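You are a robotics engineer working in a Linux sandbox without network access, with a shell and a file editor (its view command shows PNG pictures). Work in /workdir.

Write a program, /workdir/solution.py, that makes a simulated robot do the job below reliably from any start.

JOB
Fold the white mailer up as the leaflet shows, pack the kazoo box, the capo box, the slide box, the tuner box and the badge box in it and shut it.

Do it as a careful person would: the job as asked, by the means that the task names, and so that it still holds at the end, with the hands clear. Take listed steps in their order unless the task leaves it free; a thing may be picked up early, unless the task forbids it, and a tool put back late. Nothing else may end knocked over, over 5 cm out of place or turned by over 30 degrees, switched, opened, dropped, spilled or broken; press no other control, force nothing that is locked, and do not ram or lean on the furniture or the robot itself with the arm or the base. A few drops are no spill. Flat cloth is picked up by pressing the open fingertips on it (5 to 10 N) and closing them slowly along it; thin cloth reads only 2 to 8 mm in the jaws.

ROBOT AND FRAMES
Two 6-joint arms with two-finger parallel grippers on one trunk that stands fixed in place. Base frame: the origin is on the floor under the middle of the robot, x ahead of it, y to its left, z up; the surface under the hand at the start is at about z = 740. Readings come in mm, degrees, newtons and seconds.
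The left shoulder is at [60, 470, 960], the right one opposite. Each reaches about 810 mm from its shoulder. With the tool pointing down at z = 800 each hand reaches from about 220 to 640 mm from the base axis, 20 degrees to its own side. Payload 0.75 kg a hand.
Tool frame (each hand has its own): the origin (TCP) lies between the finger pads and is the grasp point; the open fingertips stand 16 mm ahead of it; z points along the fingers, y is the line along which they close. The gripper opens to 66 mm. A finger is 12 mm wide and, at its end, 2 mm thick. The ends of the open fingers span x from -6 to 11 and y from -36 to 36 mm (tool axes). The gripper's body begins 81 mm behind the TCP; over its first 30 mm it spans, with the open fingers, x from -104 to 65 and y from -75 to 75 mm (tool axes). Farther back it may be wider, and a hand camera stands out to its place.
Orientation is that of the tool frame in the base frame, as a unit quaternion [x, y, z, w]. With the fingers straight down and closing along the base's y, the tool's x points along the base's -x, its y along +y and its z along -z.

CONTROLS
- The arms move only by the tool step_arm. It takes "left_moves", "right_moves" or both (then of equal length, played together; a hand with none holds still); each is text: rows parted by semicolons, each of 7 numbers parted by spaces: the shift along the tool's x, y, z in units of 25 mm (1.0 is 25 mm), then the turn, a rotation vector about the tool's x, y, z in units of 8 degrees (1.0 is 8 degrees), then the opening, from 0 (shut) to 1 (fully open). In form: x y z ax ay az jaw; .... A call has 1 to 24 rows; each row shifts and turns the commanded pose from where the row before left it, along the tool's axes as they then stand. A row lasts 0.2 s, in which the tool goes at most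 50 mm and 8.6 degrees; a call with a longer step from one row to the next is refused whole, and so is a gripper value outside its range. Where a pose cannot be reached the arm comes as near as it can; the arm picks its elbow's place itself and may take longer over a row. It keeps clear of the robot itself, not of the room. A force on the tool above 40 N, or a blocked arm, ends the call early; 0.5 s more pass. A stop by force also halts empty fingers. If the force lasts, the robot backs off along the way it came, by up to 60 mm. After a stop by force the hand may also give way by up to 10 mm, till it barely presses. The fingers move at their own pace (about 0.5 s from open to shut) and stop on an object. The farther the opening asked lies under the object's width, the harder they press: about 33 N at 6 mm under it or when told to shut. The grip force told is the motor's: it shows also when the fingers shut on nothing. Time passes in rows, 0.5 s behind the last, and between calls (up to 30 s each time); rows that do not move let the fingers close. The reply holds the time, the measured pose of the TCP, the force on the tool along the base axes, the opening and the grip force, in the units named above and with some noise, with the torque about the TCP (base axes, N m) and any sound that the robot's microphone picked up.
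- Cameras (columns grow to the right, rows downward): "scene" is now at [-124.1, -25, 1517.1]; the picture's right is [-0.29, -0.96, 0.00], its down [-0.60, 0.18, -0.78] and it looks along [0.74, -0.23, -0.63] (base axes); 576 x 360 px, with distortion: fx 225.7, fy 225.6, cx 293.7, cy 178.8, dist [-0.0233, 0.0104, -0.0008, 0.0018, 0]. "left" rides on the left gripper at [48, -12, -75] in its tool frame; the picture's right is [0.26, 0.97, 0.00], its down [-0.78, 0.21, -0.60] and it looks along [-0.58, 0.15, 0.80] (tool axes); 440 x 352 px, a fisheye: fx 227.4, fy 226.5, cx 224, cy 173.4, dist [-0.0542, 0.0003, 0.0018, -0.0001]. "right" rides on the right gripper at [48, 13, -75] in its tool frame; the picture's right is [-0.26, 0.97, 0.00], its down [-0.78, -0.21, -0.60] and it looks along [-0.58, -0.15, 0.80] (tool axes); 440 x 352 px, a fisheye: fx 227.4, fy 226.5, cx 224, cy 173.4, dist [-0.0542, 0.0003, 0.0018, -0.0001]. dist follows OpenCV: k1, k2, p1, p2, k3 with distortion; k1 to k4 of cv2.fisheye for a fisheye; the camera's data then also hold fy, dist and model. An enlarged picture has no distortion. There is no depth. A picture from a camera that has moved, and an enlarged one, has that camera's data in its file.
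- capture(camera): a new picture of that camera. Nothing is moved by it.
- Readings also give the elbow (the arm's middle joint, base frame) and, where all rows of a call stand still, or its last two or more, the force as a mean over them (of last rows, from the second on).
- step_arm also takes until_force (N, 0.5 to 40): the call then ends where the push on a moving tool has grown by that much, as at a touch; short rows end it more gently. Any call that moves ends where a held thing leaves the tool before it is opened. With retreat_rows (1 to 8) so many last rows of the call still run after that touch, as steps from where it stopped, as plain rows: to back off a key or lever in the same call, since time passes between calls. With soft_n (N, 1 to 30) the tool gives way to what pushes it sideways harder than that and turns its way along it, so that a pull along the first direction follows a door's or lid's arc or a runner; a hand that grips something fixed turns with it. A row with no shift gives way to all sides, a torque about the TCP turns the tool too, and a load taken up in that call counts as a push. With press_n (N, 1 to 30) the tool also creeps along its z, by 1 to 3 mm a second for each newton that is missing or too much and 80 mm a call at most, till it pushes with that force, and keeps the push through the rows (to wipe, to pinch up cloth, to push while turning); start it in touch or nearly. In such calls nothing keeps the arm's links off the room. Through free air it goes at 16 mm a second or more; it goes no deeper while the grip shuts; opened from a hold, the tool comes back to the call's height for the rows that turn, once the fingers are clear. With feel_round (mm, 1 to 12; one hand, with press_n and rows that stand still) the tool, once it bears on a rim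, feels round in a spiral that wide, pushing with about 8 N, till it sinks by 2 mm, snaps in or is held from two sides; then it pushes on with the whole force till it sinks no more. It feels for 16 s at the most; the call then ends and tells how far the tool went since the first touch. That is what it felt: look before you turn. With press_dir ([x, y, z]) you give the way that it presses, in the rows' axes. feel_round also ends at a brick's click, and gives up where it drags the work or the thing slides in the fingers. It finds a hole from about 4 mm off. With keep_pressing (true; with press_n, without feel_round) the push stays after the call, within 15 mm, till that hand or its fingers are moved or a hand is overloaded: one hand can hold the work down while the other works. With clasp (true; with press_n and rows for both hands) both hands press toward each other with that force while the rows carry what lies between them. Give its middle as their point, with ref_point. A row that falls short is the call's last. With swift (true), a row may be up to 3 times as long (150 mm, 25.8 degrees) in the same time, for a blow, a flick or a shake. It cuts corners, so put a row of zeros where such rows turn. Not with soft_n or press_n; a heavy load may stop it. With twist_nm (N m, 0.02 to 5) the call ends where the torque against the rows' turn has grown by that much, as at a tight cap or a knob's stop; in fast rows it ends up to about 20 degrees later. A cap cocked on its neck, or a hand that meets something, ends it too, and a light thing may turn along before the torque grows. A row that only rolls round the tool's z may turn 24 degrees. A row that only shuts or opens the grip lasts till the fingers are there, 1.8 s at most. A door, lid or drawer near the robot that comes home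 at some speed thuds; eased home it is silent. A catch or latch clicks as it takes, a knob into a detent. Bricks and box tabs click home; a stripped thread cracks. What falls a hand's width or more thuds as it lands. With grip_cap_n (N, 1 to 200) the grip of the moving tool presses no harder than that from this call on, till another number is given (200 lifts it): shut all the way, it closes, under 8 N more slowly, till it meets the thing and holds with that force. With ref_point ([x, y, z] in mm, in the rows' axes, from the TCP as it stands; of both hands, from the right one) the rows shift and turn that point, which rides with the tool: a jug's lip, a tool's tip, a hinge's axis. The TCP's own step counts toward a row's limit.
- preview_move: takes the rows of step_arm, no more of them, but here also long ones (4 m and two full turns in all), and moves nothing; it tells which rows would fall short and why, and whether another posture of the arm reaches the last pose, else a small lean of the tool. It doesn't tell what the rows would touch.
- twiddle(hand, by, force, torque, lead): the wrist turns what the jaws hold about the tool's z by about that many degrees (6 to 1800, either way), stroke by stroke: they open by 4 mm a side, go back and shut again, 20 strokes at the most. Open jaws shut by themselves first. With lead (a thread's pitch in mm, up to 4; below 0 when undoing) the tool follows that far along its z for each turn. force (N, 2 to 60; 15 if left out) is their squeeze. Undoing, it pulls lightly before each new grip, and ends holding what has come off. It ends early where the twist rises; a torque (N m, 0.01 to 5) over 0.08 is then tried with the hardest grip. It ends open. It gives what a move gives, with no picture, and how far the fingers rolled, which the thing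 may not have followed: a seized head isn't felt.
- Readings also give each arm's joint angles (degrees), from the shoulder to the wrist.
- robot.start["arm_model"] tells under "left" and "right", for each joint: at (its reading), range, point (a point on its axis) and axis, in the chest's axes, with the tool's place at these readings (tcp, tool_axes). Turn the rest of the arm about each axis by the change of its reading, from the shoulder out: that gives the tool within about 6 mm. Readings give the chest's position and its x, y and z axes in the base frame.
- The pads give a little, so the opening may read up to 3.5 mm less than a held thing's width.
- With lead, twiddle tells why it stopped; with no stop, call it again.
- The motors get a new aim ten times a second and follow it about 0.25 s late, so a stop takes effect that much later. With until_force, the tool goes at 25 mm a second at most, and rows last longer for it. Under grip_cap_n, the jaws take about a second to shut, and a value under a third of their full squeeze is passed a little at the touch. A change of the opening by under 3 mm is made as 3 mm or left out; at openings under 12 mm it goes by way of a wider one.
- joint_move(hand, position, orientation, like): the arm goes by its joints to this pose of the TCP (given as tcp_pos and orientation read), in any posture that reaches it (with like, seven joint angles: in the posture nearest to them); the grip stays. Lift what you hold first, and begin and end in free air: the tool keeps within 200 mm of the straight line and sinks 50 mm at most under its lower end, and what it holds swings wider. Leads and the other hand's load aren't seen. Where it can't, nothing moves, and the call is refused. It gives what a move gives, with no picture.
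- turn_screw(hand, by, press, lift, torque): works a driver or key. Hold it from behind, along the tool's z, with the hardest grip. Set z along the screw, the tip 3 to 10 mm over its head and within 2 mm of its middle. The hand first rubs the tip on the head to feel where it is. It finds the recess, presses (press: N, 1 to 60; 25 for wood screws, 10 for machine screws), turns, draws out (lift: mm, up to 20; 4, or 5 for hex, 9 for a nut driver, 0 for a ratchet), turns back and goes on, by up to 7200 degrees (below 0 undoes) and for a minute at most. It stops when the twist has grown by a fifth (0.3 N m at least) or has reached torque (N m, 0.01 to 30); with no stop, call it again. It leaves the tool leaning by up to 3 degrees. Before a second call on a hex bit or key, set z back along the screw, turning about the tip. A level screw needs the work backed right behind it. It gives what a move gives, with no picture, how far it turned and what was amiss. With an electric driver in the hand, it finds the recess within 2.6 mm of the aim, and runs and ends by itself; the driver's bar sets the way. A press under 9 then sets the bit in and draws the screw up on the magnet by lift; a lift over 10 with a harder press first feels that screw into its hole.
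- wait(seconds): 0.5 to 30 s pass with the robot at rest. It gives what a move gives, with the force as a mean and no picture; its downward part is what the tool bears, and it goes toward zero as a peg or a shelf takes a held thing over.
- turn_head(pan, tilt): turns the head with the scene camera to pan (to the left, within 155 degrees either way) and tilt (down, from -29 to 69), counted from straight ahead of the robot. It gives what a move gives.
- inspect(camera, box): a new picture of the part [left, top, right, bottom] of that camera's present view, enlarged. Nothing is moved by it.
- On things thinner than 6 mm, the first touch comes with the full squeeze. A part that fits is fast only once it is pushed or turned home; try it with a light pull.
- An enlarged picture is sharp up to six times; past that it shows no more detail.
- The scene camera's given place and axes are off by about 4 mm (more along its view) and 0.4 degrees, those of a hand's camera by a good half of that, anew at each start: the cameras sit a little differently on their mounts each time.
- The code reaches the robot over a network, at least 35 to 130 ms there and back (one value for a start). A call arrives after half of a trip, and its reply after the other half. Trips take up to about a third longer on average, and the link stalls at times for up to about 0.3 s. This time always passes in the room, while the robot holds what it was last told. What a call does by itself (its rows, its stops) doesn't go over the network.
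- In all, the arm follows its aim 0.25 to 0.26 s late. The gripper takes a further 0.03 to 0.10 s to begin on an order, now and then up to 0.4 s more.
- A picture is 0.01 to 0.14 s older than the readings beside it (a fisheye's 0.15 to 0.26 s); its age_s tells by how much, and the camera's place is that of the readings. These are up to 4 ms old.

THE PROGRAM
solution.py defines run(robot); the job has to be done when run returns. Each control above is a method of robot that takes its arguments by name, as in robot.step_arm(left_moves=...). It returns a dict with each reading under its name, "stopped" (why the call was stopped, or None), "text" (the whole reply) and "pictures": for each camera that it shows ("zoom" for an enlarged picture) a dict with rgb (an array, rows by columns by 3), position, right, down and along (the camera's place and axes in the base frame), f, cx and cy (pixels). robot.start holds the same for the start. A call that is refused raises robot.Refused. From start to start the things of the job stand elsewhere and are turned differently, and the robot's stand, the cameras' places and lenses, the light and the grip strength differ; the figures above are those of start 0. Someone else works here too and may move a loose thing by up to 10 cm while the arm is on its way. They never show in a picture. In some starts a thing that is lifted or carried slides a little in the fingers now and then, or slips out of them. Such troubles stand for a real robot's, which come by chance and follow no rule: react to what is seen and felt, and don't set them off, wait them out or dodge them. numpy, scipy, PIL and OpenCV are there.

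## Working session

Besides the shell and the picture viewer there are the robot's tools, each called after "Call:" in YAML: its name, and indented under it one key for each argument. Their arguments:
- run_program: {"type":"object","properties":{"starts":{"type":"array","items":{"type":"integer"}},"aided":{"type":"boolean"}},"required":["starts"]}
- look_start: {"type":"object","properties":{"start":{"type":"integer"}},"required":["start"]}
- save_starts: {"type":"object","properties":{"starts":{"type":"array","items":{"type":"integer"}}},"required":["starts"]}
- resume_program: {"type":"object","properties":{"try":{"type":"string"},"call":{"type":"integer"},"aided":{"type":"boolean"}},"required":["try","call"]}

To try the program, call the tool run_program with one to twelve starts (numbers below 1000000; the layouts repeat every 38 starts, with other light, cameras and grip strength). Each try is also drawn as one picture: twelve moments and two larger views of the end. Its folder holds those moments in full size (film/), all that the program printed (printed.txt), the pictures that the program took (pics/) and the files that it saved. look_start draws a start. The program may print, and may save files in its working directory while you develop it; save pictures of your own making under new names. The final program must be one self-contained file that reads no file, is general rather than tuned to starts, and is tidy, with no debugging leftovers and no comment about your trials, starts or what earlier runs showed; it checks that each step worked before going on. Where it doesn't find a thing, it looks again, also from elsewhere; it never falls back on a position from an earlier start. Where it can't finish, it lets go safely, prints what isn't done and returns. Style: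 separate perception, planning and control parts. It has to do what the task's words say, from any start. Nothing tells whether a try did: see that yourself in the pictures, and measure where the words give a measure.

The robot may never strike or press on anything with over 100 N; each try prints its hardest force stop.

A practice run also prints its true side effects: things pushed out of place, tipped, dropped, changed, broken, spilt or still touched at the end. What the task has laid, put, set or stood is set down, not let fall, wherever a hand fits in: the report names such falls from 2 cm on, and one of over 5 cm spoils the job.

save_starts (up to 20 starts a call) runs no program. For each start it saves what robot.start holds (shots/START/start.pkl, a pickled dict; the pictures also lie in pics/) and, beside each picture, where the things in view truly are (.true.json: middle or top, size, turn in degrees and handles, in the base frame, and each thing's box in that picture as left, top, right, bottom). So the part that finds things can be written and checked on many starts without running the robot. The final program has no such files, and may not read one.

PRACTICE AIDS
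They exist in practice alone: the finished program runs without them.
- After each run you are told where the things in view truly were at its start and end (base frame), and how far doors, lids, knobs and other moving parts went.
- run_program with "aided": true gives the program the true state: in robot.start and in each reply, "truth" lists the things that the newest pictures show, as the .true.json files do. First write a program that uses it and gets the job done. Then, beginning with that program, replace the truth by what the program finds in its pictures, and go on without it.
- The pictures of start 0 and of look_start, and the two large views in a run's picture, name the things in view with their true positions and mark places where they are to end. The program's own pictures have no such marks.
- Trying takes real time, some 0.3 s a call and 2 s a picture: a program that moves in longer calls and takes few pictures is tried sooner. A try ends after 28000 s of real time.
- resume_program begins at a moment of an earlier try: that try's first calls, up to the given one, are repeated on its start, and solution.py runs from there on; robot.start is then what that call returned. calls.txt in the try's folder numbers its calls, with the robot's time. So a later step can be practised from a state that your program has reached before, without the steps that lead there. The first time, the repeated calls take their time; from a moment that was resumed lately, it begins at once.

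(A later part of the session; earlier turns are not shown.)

```bash
cd /workdir; grep -v look runs/064*/notes.txt | sed 's/  */ /g'
```

```text
fold near wall @107 t=193
variant (-1, 24) q [ 47. 31.3 113.2 -1.6 60.1 -6. ]
[[-7. -6.5 -6. -5.5 -5. -4.5 -4. -3.5 -3. -2.5 -2. -1.5 -1. -0.5 0. 0.5 1. 1.5 2. 2.5 3. ]
 [-6.6 -6. -5.7 -5.1 -4.6 -4. -3.4 -3. -2.7 -2.5 -2.3 -2.1 -1.5 -0.8 -0.6 0.1 0.4 0.8 1.3 1.9 2.3]
 [-1.6 -1.6 -1.5 -1.3 -1.6 -1.6 -1.4 -1.5 -1.4 -1.6 -1.3 -1.1 -0.3 0.3 0.5 1.6 1.9 2.4 2.9 3.9 4.2]
 [ 6.2 5.4 5.2 4.7 3.8 3.1 2.6 2. 1.7 1.4 1.4 1.3 1.4 1.3 1.2 1.4 1.4 1.5 1.4 1.6 1.5]
 [ 9.4 9.5 9.5 9.6 9.7 9.7 9.7 9.8 9.9 9.8 9.5 9.6 9.6 9.5 9.6 9.5 9.6 9.9 9.7 9.7 10. ]
 [ 5.6 4.8 4.2 4.4 4.7 4.4 4.1 4.3 -0. -2. -4.4 -6.4 -6. -6. -6.5 -4.6 -5.3 -5.5 -5.8 -5.8 -6.8]
 [20.5 18.3 17.2 18.9 17.1 17.7 16.3 17.2 15. 16.9 14.1 15.9 14.9 13.5 13.5 11.7 13.1 14.2 13.1 12.9 15.8]]
fold far wall @135 t=224
variant (1, 0) q [ 11.5 35. 99.6 -1.5 43.5 -41.6]
[[-7. -6.5 -6. -5.5 -5. -4.5 -4. -3.5 -3. -2.5 -2. -1.5 -1. -0.5 0. 0.5 1. 1.5 2. 2.5 3. ]
 [-6.7 -6.1 -5.5 -5.1 -4.6 -4. -3.5 -3.1 -2.7 -2.1 -1.9 -1.2 -1.1 -0.4 0.4 0.4 1.2 1.6 1.9 2.8 3.1]
 [ 0.7 0.6 0.4 0.5 0.5 0.6 0.6 0.6 0.6 0.7 0.8 1.5 1.7 2.5 3.5 3.4 4.4 4.9 5.2 6.4 6.7]
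 [ 8.5 7.7 6.8 6.5 5.9 5.3 4.7 4.3 3.7 3.2 3. 2.9 3. 2.9 3.1 2.9 3. 3.1 2.9 3.1 3.1]
 [ 6.9 7.4 7.7 7.6 7.8 7.8 7.8 7.8 7.9 7.9 8.4 8.2 8.5 8.5 8.5 8.5 8.4 8.6 8.4 8.8 8.6]
 [ 2.2 2.4 2.8 2.3 2.6 2.7 2.6 2.7 2.2 -4.1 -6.2 -5.9 -6.6 -6.3 -5.5 -5.2 -5.9 -5.6 -5.6 -5.2 -5.7]
 [15.4 12.3 10.9 10.8 9.6 9.8 10.1 11.3 10.2 9.1 9.5 11. 10.4 10.6 11.4 10.4 10.6 9.7 9.5 9.4 9.8]]
fold wall top @165 t=253
variant (-1, 8) q [32.2 45.7 78.5 11.4 57.3 61.2]
[[-7. -6.5 -6. -5.5 -5. -4.5 -4. -3.5 -3. -2.5 -2. -1.5 -1. -0.5 0. 0.5 1. 1.5 2. 2.5 3. ]
 [-6.6 -6.1 -5.7 -5.1 -4.7 -4.1 -3.8 -3.3 -2.8 -2.3 -2. -1.5 -1. -0.5 -0.1 0.5 0.8 1.7 1.8 2.6 3.1]
 [-0.1 0. 0.1 0.2 0.2 0.1 0.1 0.1 0.2 0.2 0.2 0.9 1.4 1.9 2.3 3.1 3.3 4.5 4.6 5.4 6.2]
 [ 7.6 7.2 6.7 6.1 5.8 4.9 4.5 4. 3.5 2.8 2.5 2.6 2.6 2.5 2.4 2.5 2.3 2.5 2.4 2.4 2.5]
 [ 4.2 4.7 4.7 4.9 5.1 5.2 5.3 5.1 5. 5.3 5.4 5.5 5.5 5.4 5.5 5.3 5.4 5.5 5.4 5.5 5.3]
 [ 4. 2.7 2.9 2.6 2.4 2.7 2.8 2.5 2.3 1. -6.7 -7.1 -6.7 -6.9 -7. -6.9 -6.8 -7. -6.7 -6.5 -6.4]
 [19.3 14.6 12.7 12.7 12.2 12.1 12.3 13.5 14.3 12.6 13.2 11.7 12.8 13.6 12.8 11.7 12.6 15.1 12.4 13.2 12.8]]
fold far wing @195 t=284
variant (1, 16) q [-12.9 23.8 125.6 -26.3 36.2 -45.2]
[[-7. -6.5 -6. -5.5 -5. -4.5 -4. -3.5 -3. -2.5 -2. -1.5 -1. -0.5 0. 0.5 1. 1.5 2. 2.5 3. ]
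 [-6.7 -6.2 -5.8 -5. -4.9 -4.2 -3.9 -3.1 -3. -2.1 -2.1 -1.5 -1.5 -0.8 -0. 0.2 0.9 1.6 1.7 2.4 2.9]
 [-1.1 -1.2 -1. -1.2 -0.9 -1.1 -0.9 -0.8 -0.9 -1. -0.8 -0.6 -0.5 0.4 1.4 1.6 2.4 3.1 3.5 4.3 4.7]
 [ 6.7 6. 5.8 4.7 4.8 3.8 3.7 2.7 2.6 1.5 1.6 1.1 1.2 1.3 1.4 1.3 1.4 1.3 1.5 1.5 1.4]
 [12.5 13. 13.1 13.1 13.3 13.2 13.6 13.5 13.4 13.5 13.6 13.6 13.7 13.7 13.8 13.7 13.6 13.9 13.8 13.8 13.8]
 [ 4.9 2.3 3.6 2.2 2.2 2.3 1.9 2. 2. -2.1 -2.1 -6.6 -6.5 -6.4 -5.9 -6. -6.3 -5.4 -4.1 -5.1 -5.9]
 [15.4 13.3 11.9 10.9 10.9 12.8 8.7 9.4 9.2 11. 9.7 9.8 11.1 9.3 8. 10.5 10.4 7.8 7.6 7.9 8.7]]
let_go @224 t=315
end 225 cpu 4
```

```bash
cd /workdir; wc -l src/*.py tools/*.py | tail -60; ls runs | tail -8
```

```text
   147 src/a_geometry.py
   133 src/b_arms.py
   135 src/c_mailer.py
   306 src/d1_pictures.py
    10 src/d2_tracking.py
   122 src/e1_room.py
   363 src/e2_strokes.py
   196 src/e3_stations.py
   162 src/f_control.py
   127 src/g1_job.py
   283 src/g2_folding.py
    76 src/g4_run.py
   114 src/z_dev.py
    18 src/zz_exp.py
    28 tools/S.py
     8 tools/build.py
    15 tools/cal1.py
    38 tools/cal2.py
    39 tools/cal3.py
    21 tools/col.py
    39 tools/dry.py
    19 tools/dry2.py
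     9 tools/ed.py
    23 tools/fake.py
    22 tools/fr2.py
    28 tools/fr3.py
    17 tools/fr4.py
    14 tools/fr5.py
    19 tools/geo.py
     2 tools/lib0.py
    18 tools/mksv.py
    14 tools/mont.py
    14 tools/plot.py
    27 tools/rect.py
     9 tools/sh.py
    25 tools/stiff.py
     9 tools/summ.py
     6 tools/t1.py
    15 tools/t10.py
     9 tools/t2.py
    10 tools/t3.py
    23 tools/t4.py
    13 tools/t5.py
    18 tools/t6.py
    18 tools/t7.py
    22 tools/t8.py
    17 tools/t9.py
    12 tools/top.py
  2812 total
062_start21
062_start24
062_start6
063_start0
063_start21
063_start24
063_start7
064_start7
```

```bash
cd /workdir; cat src/a_geometry.py src/c_mailer.py src/e2_strokes.py
```

```text
"""Fold a roll-end mailer from its flat blank, pack five small boxes in it and shut it.

The file has five parts: models (geometry, arms, mailer), perception, planning, control and the job.
Units are millimetres, degrees and newtons. A pose is a 4 x 4 matrix; most functions also take stacks.
"""
import contextlib
import itertools
import re
from dataclasses import dataclass, field

import cv2
import numpy as np
from scipy import ndimage
from scipy.spatial import cKDTree
from scipy.spatial.transform import Rotation

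TABLE = 740.0
LEFT, RIGHT = 'left', 'right'
X, Y, Z = np.eye(3)


class Setback(Exception):
    """A step went wrong in a way that a fresh look and another attempt may mend."""


class GiveUp(Exception):
    """The job cannot be carried on."""


# ======================================================================================================
# Models: geometry
# ======================================================================================================

def sind(angle):
    return np.sin(np.radians(angle))


def cosd(angle):
    return np.cos(np.radians(angle))


def atand(y, x):
    return np.degrees(np.arctan2(y, x))


def wrap(angle, period=360):
    return (angle + period / 2) % period - period / 2


def norm(v):
    return np.linalg.norm(v, axis=-1)


def unit(v):
    v = np.asarray(v, float)
    return v / (norm(v)[..., None] + 1e-12)


def span(first, last, step):
    """Evenly spaced values from first to last, at most step apart."""
    return np.linspace(first, last, int(np.ceil(abs(last - first) / step - 1e-9)) + 1)


def grid(*axes):
    """All combinations of the given values, one per row."""
    return np.stack(np.meshgrid(*axes, indexing='ij'), -1).reshape(-1, len(axes)).astype(float)


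def spin(axis, angle):
    """Rotation matrices about the x (0), y (1) or z (2) axis."""
    i, j = (axis + 1) % 3, (axis + 2) % 3
    R = np.zeros(np.shape(angle) + (3, 3))
    R[..., axis, axis] = 1
    R[..., i, i] = R[..., j, j] = cosd(angle)
    R[..., j, i] = sind(angle)
    R[..., i, j] = -R[..., j, i]
    return R


def turn(vector):
    return Rotation.from_rotvec(vector, degrees=True).as_matrix()


def turn_vector(pose):
    return Rotation.from_matrix(pose[..., :3, :3]).as_rotvec(degrees=True)


def frame(R=np.eye(3), p=(0, 0, 0)):
    p = np.asarray(p, float)
    T = np.zeros(np.broadcast_shapes(R.shape[:-2], p.shape[:-1]) + (4, 4))
    T[..., :3, :3], T[..., :3, 3], T[..., 3, 3] = R, p, 1
    return T


def shift(x=0.0, y=0.0, z=0.0):
    return frame(p=(x, y, z))


def nudge(six):
    """The pose of a small shift (first three numbers) and rotation vector (last three)."""
    return frame(turn(six[..., 3:6]), six[..., :3])


def lying(place, z=TABLE):
    """The pose of a thing that lies level at place = (x, y, yaw)."""
    place = np.asarray(place, float)
    return frame(spin(2, place[..., 2]), place * [1, 1, 0] + Z * z)


def place_of(pose):
    return np.array([*pose[:2, 3], atand(pose[1, 0], pose[0, 0]) % 360])


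def inverse(T):
    R = np.swapaxes(T[..., :3, :3], -1, -2)
    return frame(R, -(R @ T[..., :3, 3:])[..., 0])


def apply(T, points):
    points = np.asarray(points, float)
    if points.ndim == 1:
        return T[..., :3, :3] @ points + T[..., :3, 3]
    return points @ np.swapaxes(T[..., :3, :3], -1, -2) + T[..., None, :3, 3]


def glide(start, goals, step, angle=6.0):
    """Poses along straight lines from start through the goals, with bounded shifts and turns."""
    poses = []
    for goal in goals:
        move, twist = goal[:3, 3] - start[:3, 3], turn_vector(inverse(start) @ goal)
        count = int(max(norm(move) / step, norm(twist) / angle)) + 1
        parts = np.arange(1, count + 1)[:, None] / count
        poses += list(frame(start[:3, :3] @ turn(parts * twist), start[:3, 3] + parts * move))
        start = goal
    return np.array(poses)


def robust_fit(residuals, spread, softness, start=None, rounds=4):
    """Parameters, a priori zero give or take spread, that explain the residuals in spite of outliers."""
    spread = np.asarray(spread, float)
    x = np.zeros(len(spread)) if start is None else np.array(start, float)
    for _ in range(rounds):
        e = residuals(x)
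        J = np.stack([(residuals(x + d) - e) / 0.01 for d in np.eye(len(x)) * 0.01], 1)
        weight = 1 / (softness ** 2 + e ** 2) / 4
        x -= np.linalg.solve(J.T @ (J * weight[:, None]) + np.diag(spread ** -2), J.T @ (e * weight) + x / spread ** 2)
    return x
# ======================================================================================================
# Models: the mailer and the things to pack
# ======================================================================================================
# The mailer's frame lies under the middle of its base; y runs from the front wall to the lid, and the
# "near" side wall is at +x. Panels are described where they lie in the flat blank.

CARD = 3.0
SIDE_X, EAR_Y, WING_X = 106.5, 88.2, 101.0
FRONT_Y, TOP_Y, INNER_Y, BACK_Y, LID_Y, FLAP_Y = -91.7, -144.7, -151.5, 91.6, 144.6, 317.6
SIDE_LENGTH, WING_LENGTH, FLAP_LENGTH, ROLL_LENGTH = 52.3, 45.0, 46.0, 58.0
SIDES = {'near': 1, 'far': -1}
TABS = 2


@dataclass
class Panel:
    parent: str
    hinge: tuple            # a point on the hinge
    outward: tuple          # from the parent into this panel
    outline: list


def mirrored(half):
    return half + [(-x, y) for x, y in half[::-1]]


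def make_panels():
    panels = {
        'base': Panel('', (0, 0), (0, 0), mirrored([(SIDE_X, FRONT_Y), (SIDE_X, BACK_Y)])),
        'front wall': Panel('base', (0, FRONT_Y), (0, -1), mirrored([(SIDE_X, FRONT_Y), (SIDE_X, TOP_Y)])),
        'wall top': Panel('front wall', (0, TOP_Y), (0, -1), mirrored([(102.8, TOP_Y), (102.8, INNER_Y)])),
        'inner wall': Panel('wall top', (0, INNER_Y), (0, -1), mirrored(
            [(102.6, INNER_Y), (99.7, -202.5), (76.2, -202.5), (73.3, -205.5), (43, -205.5), (40.3, -202.5)])),
        'back wall': Panel('base', (0, BACK_Y), (0, 1), mirrored([(106, BACK_Y), (106, LID_Y)])),
        'lid': Panel('back wall', (0, LID_Y), (0, 1), mirrored([(WING_X, LID_Y), (WING_X, FLAP_Y)])),
        'flap': Panel('lid', (0, FLAP_Y), (0, 1), mirrored([(96.6, FLAP_Y), (85, FLAP_Y + FLAP_LENGTH)]))}
    wall = [(SIDE_X, -EAR_Y), (SIDE_X + SIDE_LENGTH, -EAR_Y), (SIDE_X + SIDE_LENGTH, EAR_Y), (SIDE_X, EAR_Y)]
    ear = [(109.7, EAR_Y), (156.8, EAR_Y), (156.8, 128), (146.5, 147.8), (109.7, 147.8)]
    wing = [(WING_X, 151.5), (110, 153.5), (118, 159), (128, 169), (138, 184), (146, 201), (146, 294.5), (WING_X, 312.5)]
    for side, s in SIDES.items():
        panels[f'{side} wall'] = Panel('base', (s * SIDE_X, 0), (s, 0), [(s * x, y) for x, y in wall])
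        panels[f'{side} wing'] = Panel('lid', (s * WING_X, 245), (s, 0), [(s * x, y) for x, y in wing])
        for end, e in (('front', -1), ('back', 1)):
            panels[f'{side} {end} ear'] = Panel(f'{side} wall', (s * 133, e * EAR_Y), (0, e),
                                                [(s * x, e * y) for x, y in ear])
    return panels


PANELS = make_panels()
BLANK_OUTLINE = mirrored([
    (40.3, -202.5), (43, -205.5), (73.3, -205.5), (76.2, -202.5), (99.7, -202.5), (102.8, -146), (107, -146),
    (109.7, -147.8), (146.5, -147.8), (156.8, -128), (156.8, -88.7), (158.8, -88.7), (158.8, 88.7), (156.8, 88.7),
    (156.8, 128), (146.5, 147.8), (109.7, 147.8), (106, 145.5), (102.5, 145.5), (102.5, 151.5), (110, 153.5),
    (118, 159), (128, 169), (138, 184), (146, 201), (146, 294.5), (102.5, 312), (102.5, 318.5), (96.3, 319.5),
    (85, 363.5)])


def rim_samples(outline, step, shortest=12):
    """Points along the longer edges of a polygon in the plane z = 0, and the outward normals there."""
    corners = np.array(outline, float)
    sense = np.sign(cv2.contourArea(corners.astype(np.float32), oriented=True))
    points, normals = [], []
    for a, b in zip(corners, np.roll(corners, -1, 0)):
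        length, along = norm(b - a), unit(b - a)
        if length >= shortest:
            for s in span(3, length - 3, step):
                points.append([*(a + along * s), 0])
                normals.append([sense * along[1], -sense * along[0], 0])
    return np.array(points).reshape(-1, 3), np.array(normals).reshape(-1, 3)


def folded(name, angles):
    """Takes a panel's flat coordinates to the mailer's frame, with the hinges at the given angles."""
    panel = PANELS[name]
    if not panel.parent:
        return np.eye(4)
    (ox, oy), pivot, angle = panel.outward, np.array([*panel.hinge, CARD / 2]), angles.get(name, 0.0)
    R = spin(0, oy * angle) if oy else spin(1, -ox * angle)
    return folded(panel.parent, angles) @ frame(R, pivot - R @ pivot)


def hinge_frame(name):
    """A frame under a hinge of the flat blank: x points inward, y along the hinge and z up."""
    inward = -np.array([*PANELS[name].outward, 0.0])
    return frame(np.stack([inward, np.cross(Z, inward), Z], 1), [*PANELS[name].hinge, 0])


def face_samples(outline, step=14):
    corners = np.array(outline, np.float32)
    inside = [p for p in grid(*[span(low, high, step) for low, high in zip(corners.min(0), corners.max(0))])
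              if cv2.pointPolygonTest(corners, tuple(p), True) > -1]
    return np.c_[np.vstack([corners, inside]), np.full(len(corners) + len(inside), CARD / 2)]


FACE_SAMPLES = {name: face_samples(panel.outline) for name, panel in PANELS.items()}


def shell(angles, rims_only=False):
    """Points all over the card, or along the panels' rims alone, in the mailer's frame."""
    return np.vstack([apply(folded(name, angles), rim_samples(panel.outline, 45, 6)[0] if rims_only
                            else FACE_SAMPLES[name]) for name, panel in PANELS.items()])


@dataclass
class Mailer:
    place: np.ndarray       # x, y, yaw
    angles: dict = field(default_factory=lambda: {name: 0.0 for name in PANELS if name != 'base'})

    @property
    def pose(self):
        return lying(self.place)

    def bend(self, name):
        """A hinge's angle; the two hinges that flank the narrow top of the front wall count as one."""
        return self.angles[name] + (self.angles['inner wall'] if name == 'wall top' else 0)


def rest_angle(overbend):
    """The angle to which a hinge springs back."""
    return 0.56 * (overbend - 14)


@dataclass
class Item:
    name: str
    size: tuple
    hue: float              # degrees on the colour circle
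    slot: tuple             # where it goes in the mailer, its long side along y


ITEMS = [Item('kazoo box', (100, 28, 22), 25, (-68, 5)), Item('capo box', (80, 40, 20), 175, (-4, 32)),
         Item('slide box', (66, 26, 24), 265, (62, 38)), Item('tuner box', (46, 40, 22), 357, (62, -32)),
         Item('badge box', (42, 42, 18), 340, (-4, -38))]
BOARD_HEIGHT = 9.0
LEAFLET_FACE = np.array([(-210, -96, 0), (210, -96, 0), (210, 45, 265), (-210, 45, 265.0)])
# ======================================================================================================
# Planning: the strokes of the hands, in the mailer's frame
# ======================================================================================================

AMPLE = 12.0        # leeway beyond which a place or variant is no better


def leaning(angle, toward):
    """A finger direction that is turned from straight down toward a level direction."""
    return toward * sind(angle) - Z * cosd(angle)


class Stroke:
    """One hand's way of doing one thing to the mailer. It has variants, of which the first are preferred."""
    hand, variants = RIGHT, [1, -1]
    base, variant, arm = np.eye(4), None, None

    def keys(self):
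        """Poses that outline the stroke."""
        raise NotImplementedError

    def merits(self, arms, room, poses):
        """The leeway of each variant for each pose of the mailer."""
        self.base, paths = np.eye(4), []
        for self.variant in self.variants:
            paths.append(self.keys())
        paths = np.array(paths)
        grazing = apply(paths, HAND_CORNERS)[..., 2].min((1, 2)) < 2
        leeway = in_batches(lambda some: ease(arms[self.hand], room, some[:, None, None] @ paths), poses, 200)
        return np.minimum(leeway, AMPLE) - 100 * grazing - 0.4 * np.arange(len(paths)) / 2

    def bind(self, arms, room, pose):
        """Picks the best variant, and from now on gives poses in the base frame."""
        merits = self.merits(arms, room, pose[None])[0]
        self.base, self.variant, self.arm = pose, self.variants[merits.argmax()], arms[self.hand]
        return self


class Straddle(Stroke):
    """One finger pins the card inside a hinge while the other takes the panel by its edge and folds it.

    A low panel is lifted by leaning the hand with the edge stuck to the outer finger; a steep one is pushed over.
    The path is a list of (lean, opening). In a section across the hinge, u runs inward from it.
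    """
    variants = [(sign, roll) for roll in (0, 8, -8, 16, -16, 24, -24) for sign in (1, -1)]
    FLAT, STEEP, LANDING_LEAN = 7, 43, -6.5

    def __init__(self, crease, angle):
        self.hinge, self.length, self.angle = hinge_frame(crease.panel), crease.length, angle
        self.flat, self.lifting = angle < self.FLAT, angle < self.STEEP
        self.pin = min(64 + self.edge(angle)[0], self.length + 9)
        if self.lifting:
            self.pin = min(self.pin - 2.5, crease.widest_pin)
            self.path = self.lifting_path(crease.first_lean if self.flat else crease.lean)
        else:
            self.path = self.pushing_path(crease.overbend)

    def edge(self, angle, face=-1):
        """The section point of the panel's free edge, on its outer (-1) or inner (1) face."""
        return np.array([-self.length * cosd(angle) + face * CARD / 2 * sind(angle),
                         CARD / 2 + self.length * sind(angle) + face * CARD / 2 * cosd(angle)])

    def lifting_path(self, last_lean):
        lean = np.arange(0, last_lean + 0.1, 1.5)
        height = max(self.length * sind(self.angle) - CARD, 0)
        u, z = self.pin + height * sind(lean), CARD / 2 + height * cosd(lean)
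        along = z * sind(lean) - u * cosd(lean)
        opening = np.sqrt(np.maximum(along ** 2 - u ** 2 - z ** 2 + self.length ** 2, 0)) - along - 0.087 * height
        return list(zip(lean, np.minimum(opening, FULL_OPENING)))

    def pushing_path(self, last_angle):
        path, pin, radius = [], np.array([self.pin, CARD]), min(0.62 * self.length, 0.75 * self.pin)

        def from_finger(point, lean):
            return (point - pin) @ [-cosd(lean), sind(lean)], (point - pin) @ [sind(lean), cosd(lean)]

        def gap(angle, lean):
            across, up = from_finger(self.edge(angle, 1), lean)
            return across + 0.087 * up

        for angle in np.arange(self.angle, last_angle + 0.1, 3.0):
            outward = -np.array([sind(angle), cosd(angle)])
            touch = np.array([-radius * cosd(angle), CARD / 2 + radius * sind(angle)]) + CARD / 2 * outward - pin
            lean = np.clip(min((angle - max(self.angle, 60)) * 0.8, atand(touch[1], -touch[0])), 0, 46)
            while angle > 120 and gap(angle, lean) < 2 and lean < 46:
                lean += 0.5
            if angle > 120 and gap(angle, lean) < 0:
                break
            across, up = from_finger(self.edge(angle), lean)
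            opening = across - 0.087 * max(up, 0) if angle - lean < 95 else (
                (CARD / 2 - outward @ [self.pin, CARD / 2]) / (outward @ [-cosd(lean), sind(lean)]))
            path.append((lean, min(opening, FULL_OPENING)))
        return path

    def pad(self, opening):
        """The part of the inner finger that bears on the card."""
        sign, roll = self.variant
        return fingertip(sign, opening) - 6 * np.sign(roll) * X

    def at(self, lean=0.0, opening=FULL_OPENING, z=1.0, back=0.0):
        sign, roll = self.variant
        R = pointing(np.zeros(3), leaning(lean, -X), sign * X)[:3, :3] @ spin(1, roll)
        return self.base @ self.hinge @ frame(R, np.array([self.pin - back, 0, z]) - R @ self.pad(opening))

    def start_at(self, lean):
        """Makes the path begin at the lean at which both fingers were felt to bear."""
        self.path = [(a + lean + 2.6, opening) for a, opening in [(-2, self.path[0][1]), (-1, self.path[0][1]), *self.path]]

    def clear_path(self):
        """The path, as far as the arm can follow it and the gripper's body stays off the table."""
        poses = np.array([self.at(*step) for step in self.path])
        clear = (apply(poses, HAND_CORNERS)[..., 2].min(1) > TABLE + 5) & (joint_leeway(joint_path(self.arm, poses)) > -1)
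        clear[:4] = True
        return np.array(self.path)[np.logical_and.accumulate(clear)]

    def way_back(self, path, opening):
        """From the end of the path, where the fingers stand this far apart, to the open hand nearly upright."""
        lean = path[-1, 0]
        if self.lifting:
            steps = [(lean, d) for d in np.arange(min(opening, 65), FULL_OPENING, 3)]
            steps += [(a, FULL_OPENING) for a in np.arange(lean, 5, -5)]
        else:
            steps = [(lean, opening)] + [(a, d) for a, d in path[::-2] if d > opening]
        return np.array([(min(a, 45 + d / 8), d) for a, d in steps + [(steps[-1][0], FULL_OPENING)]])

    def keys(self):
        steps = [step for step in self.path if step[0] < 47]
        first = self.LANDING_LEAN if self.flat else 0
        return [self.at(first, z=85), self.at(first, z=4)] + [self.at(*steps[i]) for i in (len(steps) // 3, 2 * len(steps) // 3, -1)]


class EarRoll(Stroke):
    """Pinches an ear from above and swings it far in, past where it is to rest."""
    OVERBEND, RADIUS, DEPTH, WALL = 158, 42, 13, 83

    def __init__(self, side, end, angles):
        self.name, self.wall, self.side, self.end = f'{side} {end} ear', f'{side} wall', SIDES[side], -1 if end == 'front' else 1
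        self.angle = angles[self.name]
        held = np.array([self.side * (156.8 - self.DEPTH / 2), self.end * (EAR_Y + self.RADIUS), CARD / 2])
        drawn = apply(folded(self.name, angles), held) - apply(folded(self.name, {**angles, self.wall: self.WALL}), held)
        self.drawn = shift(*drawn[:2])

    def at(self, angle, depth=DEPTH):
        point = np.array([self.side * (156.8 - depth), self.end * (EAR_Y + self.RADIUS), CARD / 2])
        return (self.base @ self.drawn @ folded(self.name, {self.wall: self.WALL, self.name: angle})
                @ pointing(point, -self.side * X, self.variant * Z))

    def keys(self):
        return [self.at(self.angle, -50)] + [self.at(a) for a in np.linspace(self.angle, self.OVERBEND, 5)]


class WallGrip(Stroke):
    """Pinches a side wall from above, to hold or to move the whole mailer."""
    variants = [(sign, lean) for lean in (0, 15, -15, 30, -30) for sign in (1, -1)]
    DEPTH = 23

    def __init__(self, side, y, angle, stations, last_angle=None):
        self.name, self.side, self.y, self.angle = f'{side} wall', SIDES[side], y, angle
        self.stations, self.last_angle = stations, last_angle or angle

    def at(self, angle=None, depth=DEPTH, moved=np.eye(4)):
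        sign, lean = self.variant
        point = np.array([self.side * (SIDE_X + SIDE_LENGTH - depth), self.y, CARD / 2])
        return (self.base @ moved @ folded(self.name, {self.name: self.angle if angle is None else angle})
                @ pointing(point, -self.side * X * cosd(lean) - Y * sind(lean), sign * Z))

    def keys(self):
        last = self.at(self.last_angle, moved=self.stations[-1])
        return [shift(z=65) @ self.at(), *(self.at(moved=moved) for moved in self.stations), last, shift(z=65) @ last]


class Drag(Stroke):
    """Slides the flat blank with shut fingertips pressed on its base."""
    variants = [(heading, lean) for lean in (0, 25, -25) for heading in (0, 90, 180, 270)]

    def __init__(self, stations):
        self.stations = stations

    def at(self, moved, z):
        heading, lean = self.variant
        R = spin(2, heading)
        return self.base @ moved @ pointing(np.array([0, 70, z]), leaning(lean, R @ X), R @ Y)

    def keys(self):
        return [self.at(self.stations[0], 80), self.at(self.stations[-1], 80)] + [self.at(moved, 4) for moved in self.stations]


class FrontRoll(Stroke):
    """The shut left fingers get under the creased end, lift the front wall and push the inner wall over it.

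    Meanwhile the right hand may slide the tray toward the left arm. Steps are (u, z, share of the slide).
    """
    hand, variants = LEFT, [1]
    ALONG, LEAN = 72, 33

    def __init__(self, crease, slide):
        self.slide = slide
        end_u, end_z = -53 - 61 * cosd(crease), CARD / 2 + 61 * sind(crease)
        touch = end_u - 5 + (end_z - 11.3) * 0.445
        self.approach = [(-135, 100, 0), (-130, 40, 0), (touch - 15, 9, 0)]
        self.lift = [(touch + 3, 9, 0), (touch + 11, 22, 0)] + self.arc(22, 82)
        self.erect = self.arc(92, 102) + self.over(135, 155)
        self.turn_in = self.over(165, 215)
        self.leave = [(15, 72, 1), (-60, 120, 1)]

    @staticmethod
    def arc(first, last):
        angle = np.arange(first, last + 1, 10)
        radius = np.interp(angle, [20, 35, 50, 75, 100], [92, 83, 78, 78, 86])
        return list(zip(-radius * cosd(angle), CARD / 2 + radius * sind(angle), np.interp(angle, [32, 62, 82], [0, 0.6, 1])))

    @staticmethod
    def over(first, last):
        return [(3 - 40 * cosd(a) - 4 * sind(a), 57 + 40 * sind(a) - 4 * cosd(a), 1) for a in range(first, last + 1, 10)]

    def fine_steps(self, steps):
        return np.vstack([np.linspace(a, b, int(norm(np.subtract(a, b) * [1, 1, self.slide]) / 5) + 2)[1:]
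                          for a, b in zip(steps, steps[1:])])

    def moved(self, share):
        return shift(y=-self.slide * share)

    def at(self, u, z, share):
        return (self.base @ self.moved(share) @ hinge_frame('front wall')
                @ pointing(np.array([u, -self.ALONG, z]), leaning(self.LEAN, X), Y))

    def keys(self):
        return [self.at(*step) for step in self.approach + self.lift[3::2] + self.turn_in[1::2]]


class TuckIn(Stroke):
    """Straddles the front wall and draws the inner wall down against it. Steps are (u, z, lean, opening)."""
    variants = [-1]
    ALONG = -50
    HOVER = [(75, 115, 25, 66), (49, 75, 25, 66)]
    LAND = [(48, 50, 25, 66), (47, 40, 25, 66), (44, 31, 22, 66)]
    DRAW = [(44, 31, 22, 66), (37, 21, 15, 54), (27, 13, 10, 36), (18, 10, 5, 20), (9, 10, 0, 9)]

    def __init__(self, slide=0):
        self.moved = shift(y=-slide)

    def at(self, u, z, lean, opening):
        return self.base @ self.moved @ hinge_frame('front wall') @ pointing(
            np.array([u, -self.ALONG, z]), leaning(lean, -X), self.variant * X, fingertip(self.variant, opening))

    def rebase(self, pose):
        self.base, self.moved = pose, np.eye(4)

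    def astride(self, u, z):
        return self.at(u, z, 0, -1)

    def keys(self):
        return [self.at(*step) for step in self.HOVER + self.DRAW[::2]] + [self.astride(14, 100)]


class Latch(Stroke):
    """Squeezes the double front wall and rocks it, which drops its tabs into their slots."""
    variants = [-1, 1]

    def __init__(self, along=0):
        self.along = along

    def at(self, z, lean=0):
        return self.base @ hinge_frame('front wall') @ pointing(
            np.array([3.4, -self.along, z]), leaning(lean, -X), self.variant * X)

    def keys(self):
        return [self.at(100), self.at(9), self.at(9, 20)]


class Clamp(Stroke):
    """The left hand holds the tray down by its near wall."""
    hand, variants = LEFT, [1]

    def at(self, depth, back=0):
        return self.base @ pointing(np.array([SIDE_X, -35 - back, 53.5 - depth]), leaning(42, Y), X)

    def keys(self):
        return [self.at(-70, 30), self.at(20), self.at(-40, 120)]


class EarFlatten(Stroke):
    """Sweeps a back ear flat against its side wall, so that it springs back to a right angle."""
    variants = [-1]
    OVERBEND = 184

    def __init__(self, side, angle):
        self.side, self.name, self.wall, self.angle = SIDES[side], f'{side} back ear', f'{side} wall', angle

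    def at(self, angle, up=0):
        point = apply(folded(self.name, {self.wall: 89, self.name: angle}), [self.side * 156.8, EAR_Y + 40, -8])
        return self.base @ pointing(point + up * Z, leaning(15, -Y), self.variant * X, TIP - 18 * Z)

    def keys(self):
        return [self.at(self.angle - 16, 70)] + [self.at(a) for a in np.linspace(self.angle - 16, self.OVERBEND, 3)]


class LidLift(Stroke):
    """Pinches the tuck flap and swings the lid up by it, which creases the back wall."""
    variants = [(sign, lean) for lean in (0, 15, 30, 40) for sign in (1, -1)]
    TOP, RELEASE = 95, 33

    def __init__(self, angles):
        self.flap, self.start = angles['flap'], angles['back wall']

    def at(self, angle, depth=18):
        sign, lean = self.variant
        angles = {'back wall': min(angle, 90), 'lid': max(angle - 90, 0), 'flap': self.flap - 12 * min(angle / 70, 1)}
        tension = folded('back wall', {'back wall': angle})[:3, 1] * 2 * min(angle / 20, 1)
        return self.base @ shift(*tension) @ folded('flap', angles) @ pointing(
            np.array([0, FLAP_Y + FLAP_LENGTH - depth, CARD / 2]), -X * sind(lean) - Y * cosd(lean), sign * Z)

    def keys(self):
        return [self.at(0, -55)] + [self.at(a) for a in (0, 25, 50, 75, self.TOP + 3)]


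class LidPush(Stroke):
    """The shut right fingers push the lid over from behind.

    Steps are (back wall angle, lid angle, distance along the lid, lean of the hand, distance off the lid).
    """
    variants = [-1]
    SWEEP = [[(35, 2, 145, 70), (50, 4, 145, 66), (62, 6, 140, 62), (80, 8, 120, 60)], [(88, 14, 70, 58), (91, 28, 60, 45)],
             [(92, 50, 60, 25)], [(91, 60, 80, 12), (91, 65, 100, 10)]]

    def at(self, wall, lid, distance, lean, off=0):
        point = apply(folded('lid', {'back wall': wall, 'lid': lid}), [0, LID_Y + distance, -off])
        return self.base @ pointing(point, leaning(lean, -Y), -X, TIP + 5 * X)

    def sweep_from(self, slope):
        parts = [[step for step in part if step[0] + step[1] > slope] for part in self.SWEEP[:-1]]
        return [part for part in parts if part] + self.SWEEP[-1:]

    def approach(self, wall, lid):
        lean = np.interp(wall + lid, [35, 90, 140], [70, 60, 25])
        return [shift(z=70) @ self.at(wall, lid, 260, lean, 25), self.at(wall, lid, 215, lean, 30),
                self.at(wall, lid, 145, lean, 15)]

    def keys(self):
        return self.approach(30, 0) + [self.at(*part[-1]) for part in self.SWEEP] + [self.at(91, 90, 100, 5)]


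class FlapTuck(Stroke):
    """The shut left fingers first back up the tray, then push the tuck flap in behind the front wall."""
    hand, variants = LEFT, [1]

    def stop(self, y, z):
        return self.base @ pointing(np.array([20, y, z]), leaning(48, Y), X, TIP + 3 * X)

    def at(self, lid, distance, below):
        point = apply(folded('lid', {'back wall': 89, 'lid': lid}), [20, LID_Y + distance, CARD / 2 + below])
        return self.base @ pointing(point, leaning(52, Y), X)

    def keys(self):
        return [self.stop(-150, 110), self.stop(-95, 30), self.stop(-150, 50), self.at(65, 163, 29), self.at(81, 169, 17)]


class Packing(Stroke):
    """Stands for putting things anywhere in the tray."""

    def keys(self):
        return [self.base @ pointing(np.array([x, y, z]), -Z, self.variant * X)
                for x, y in ((-68, 5), (62, -32), (62, 38)) for z in (9, 85)]
```

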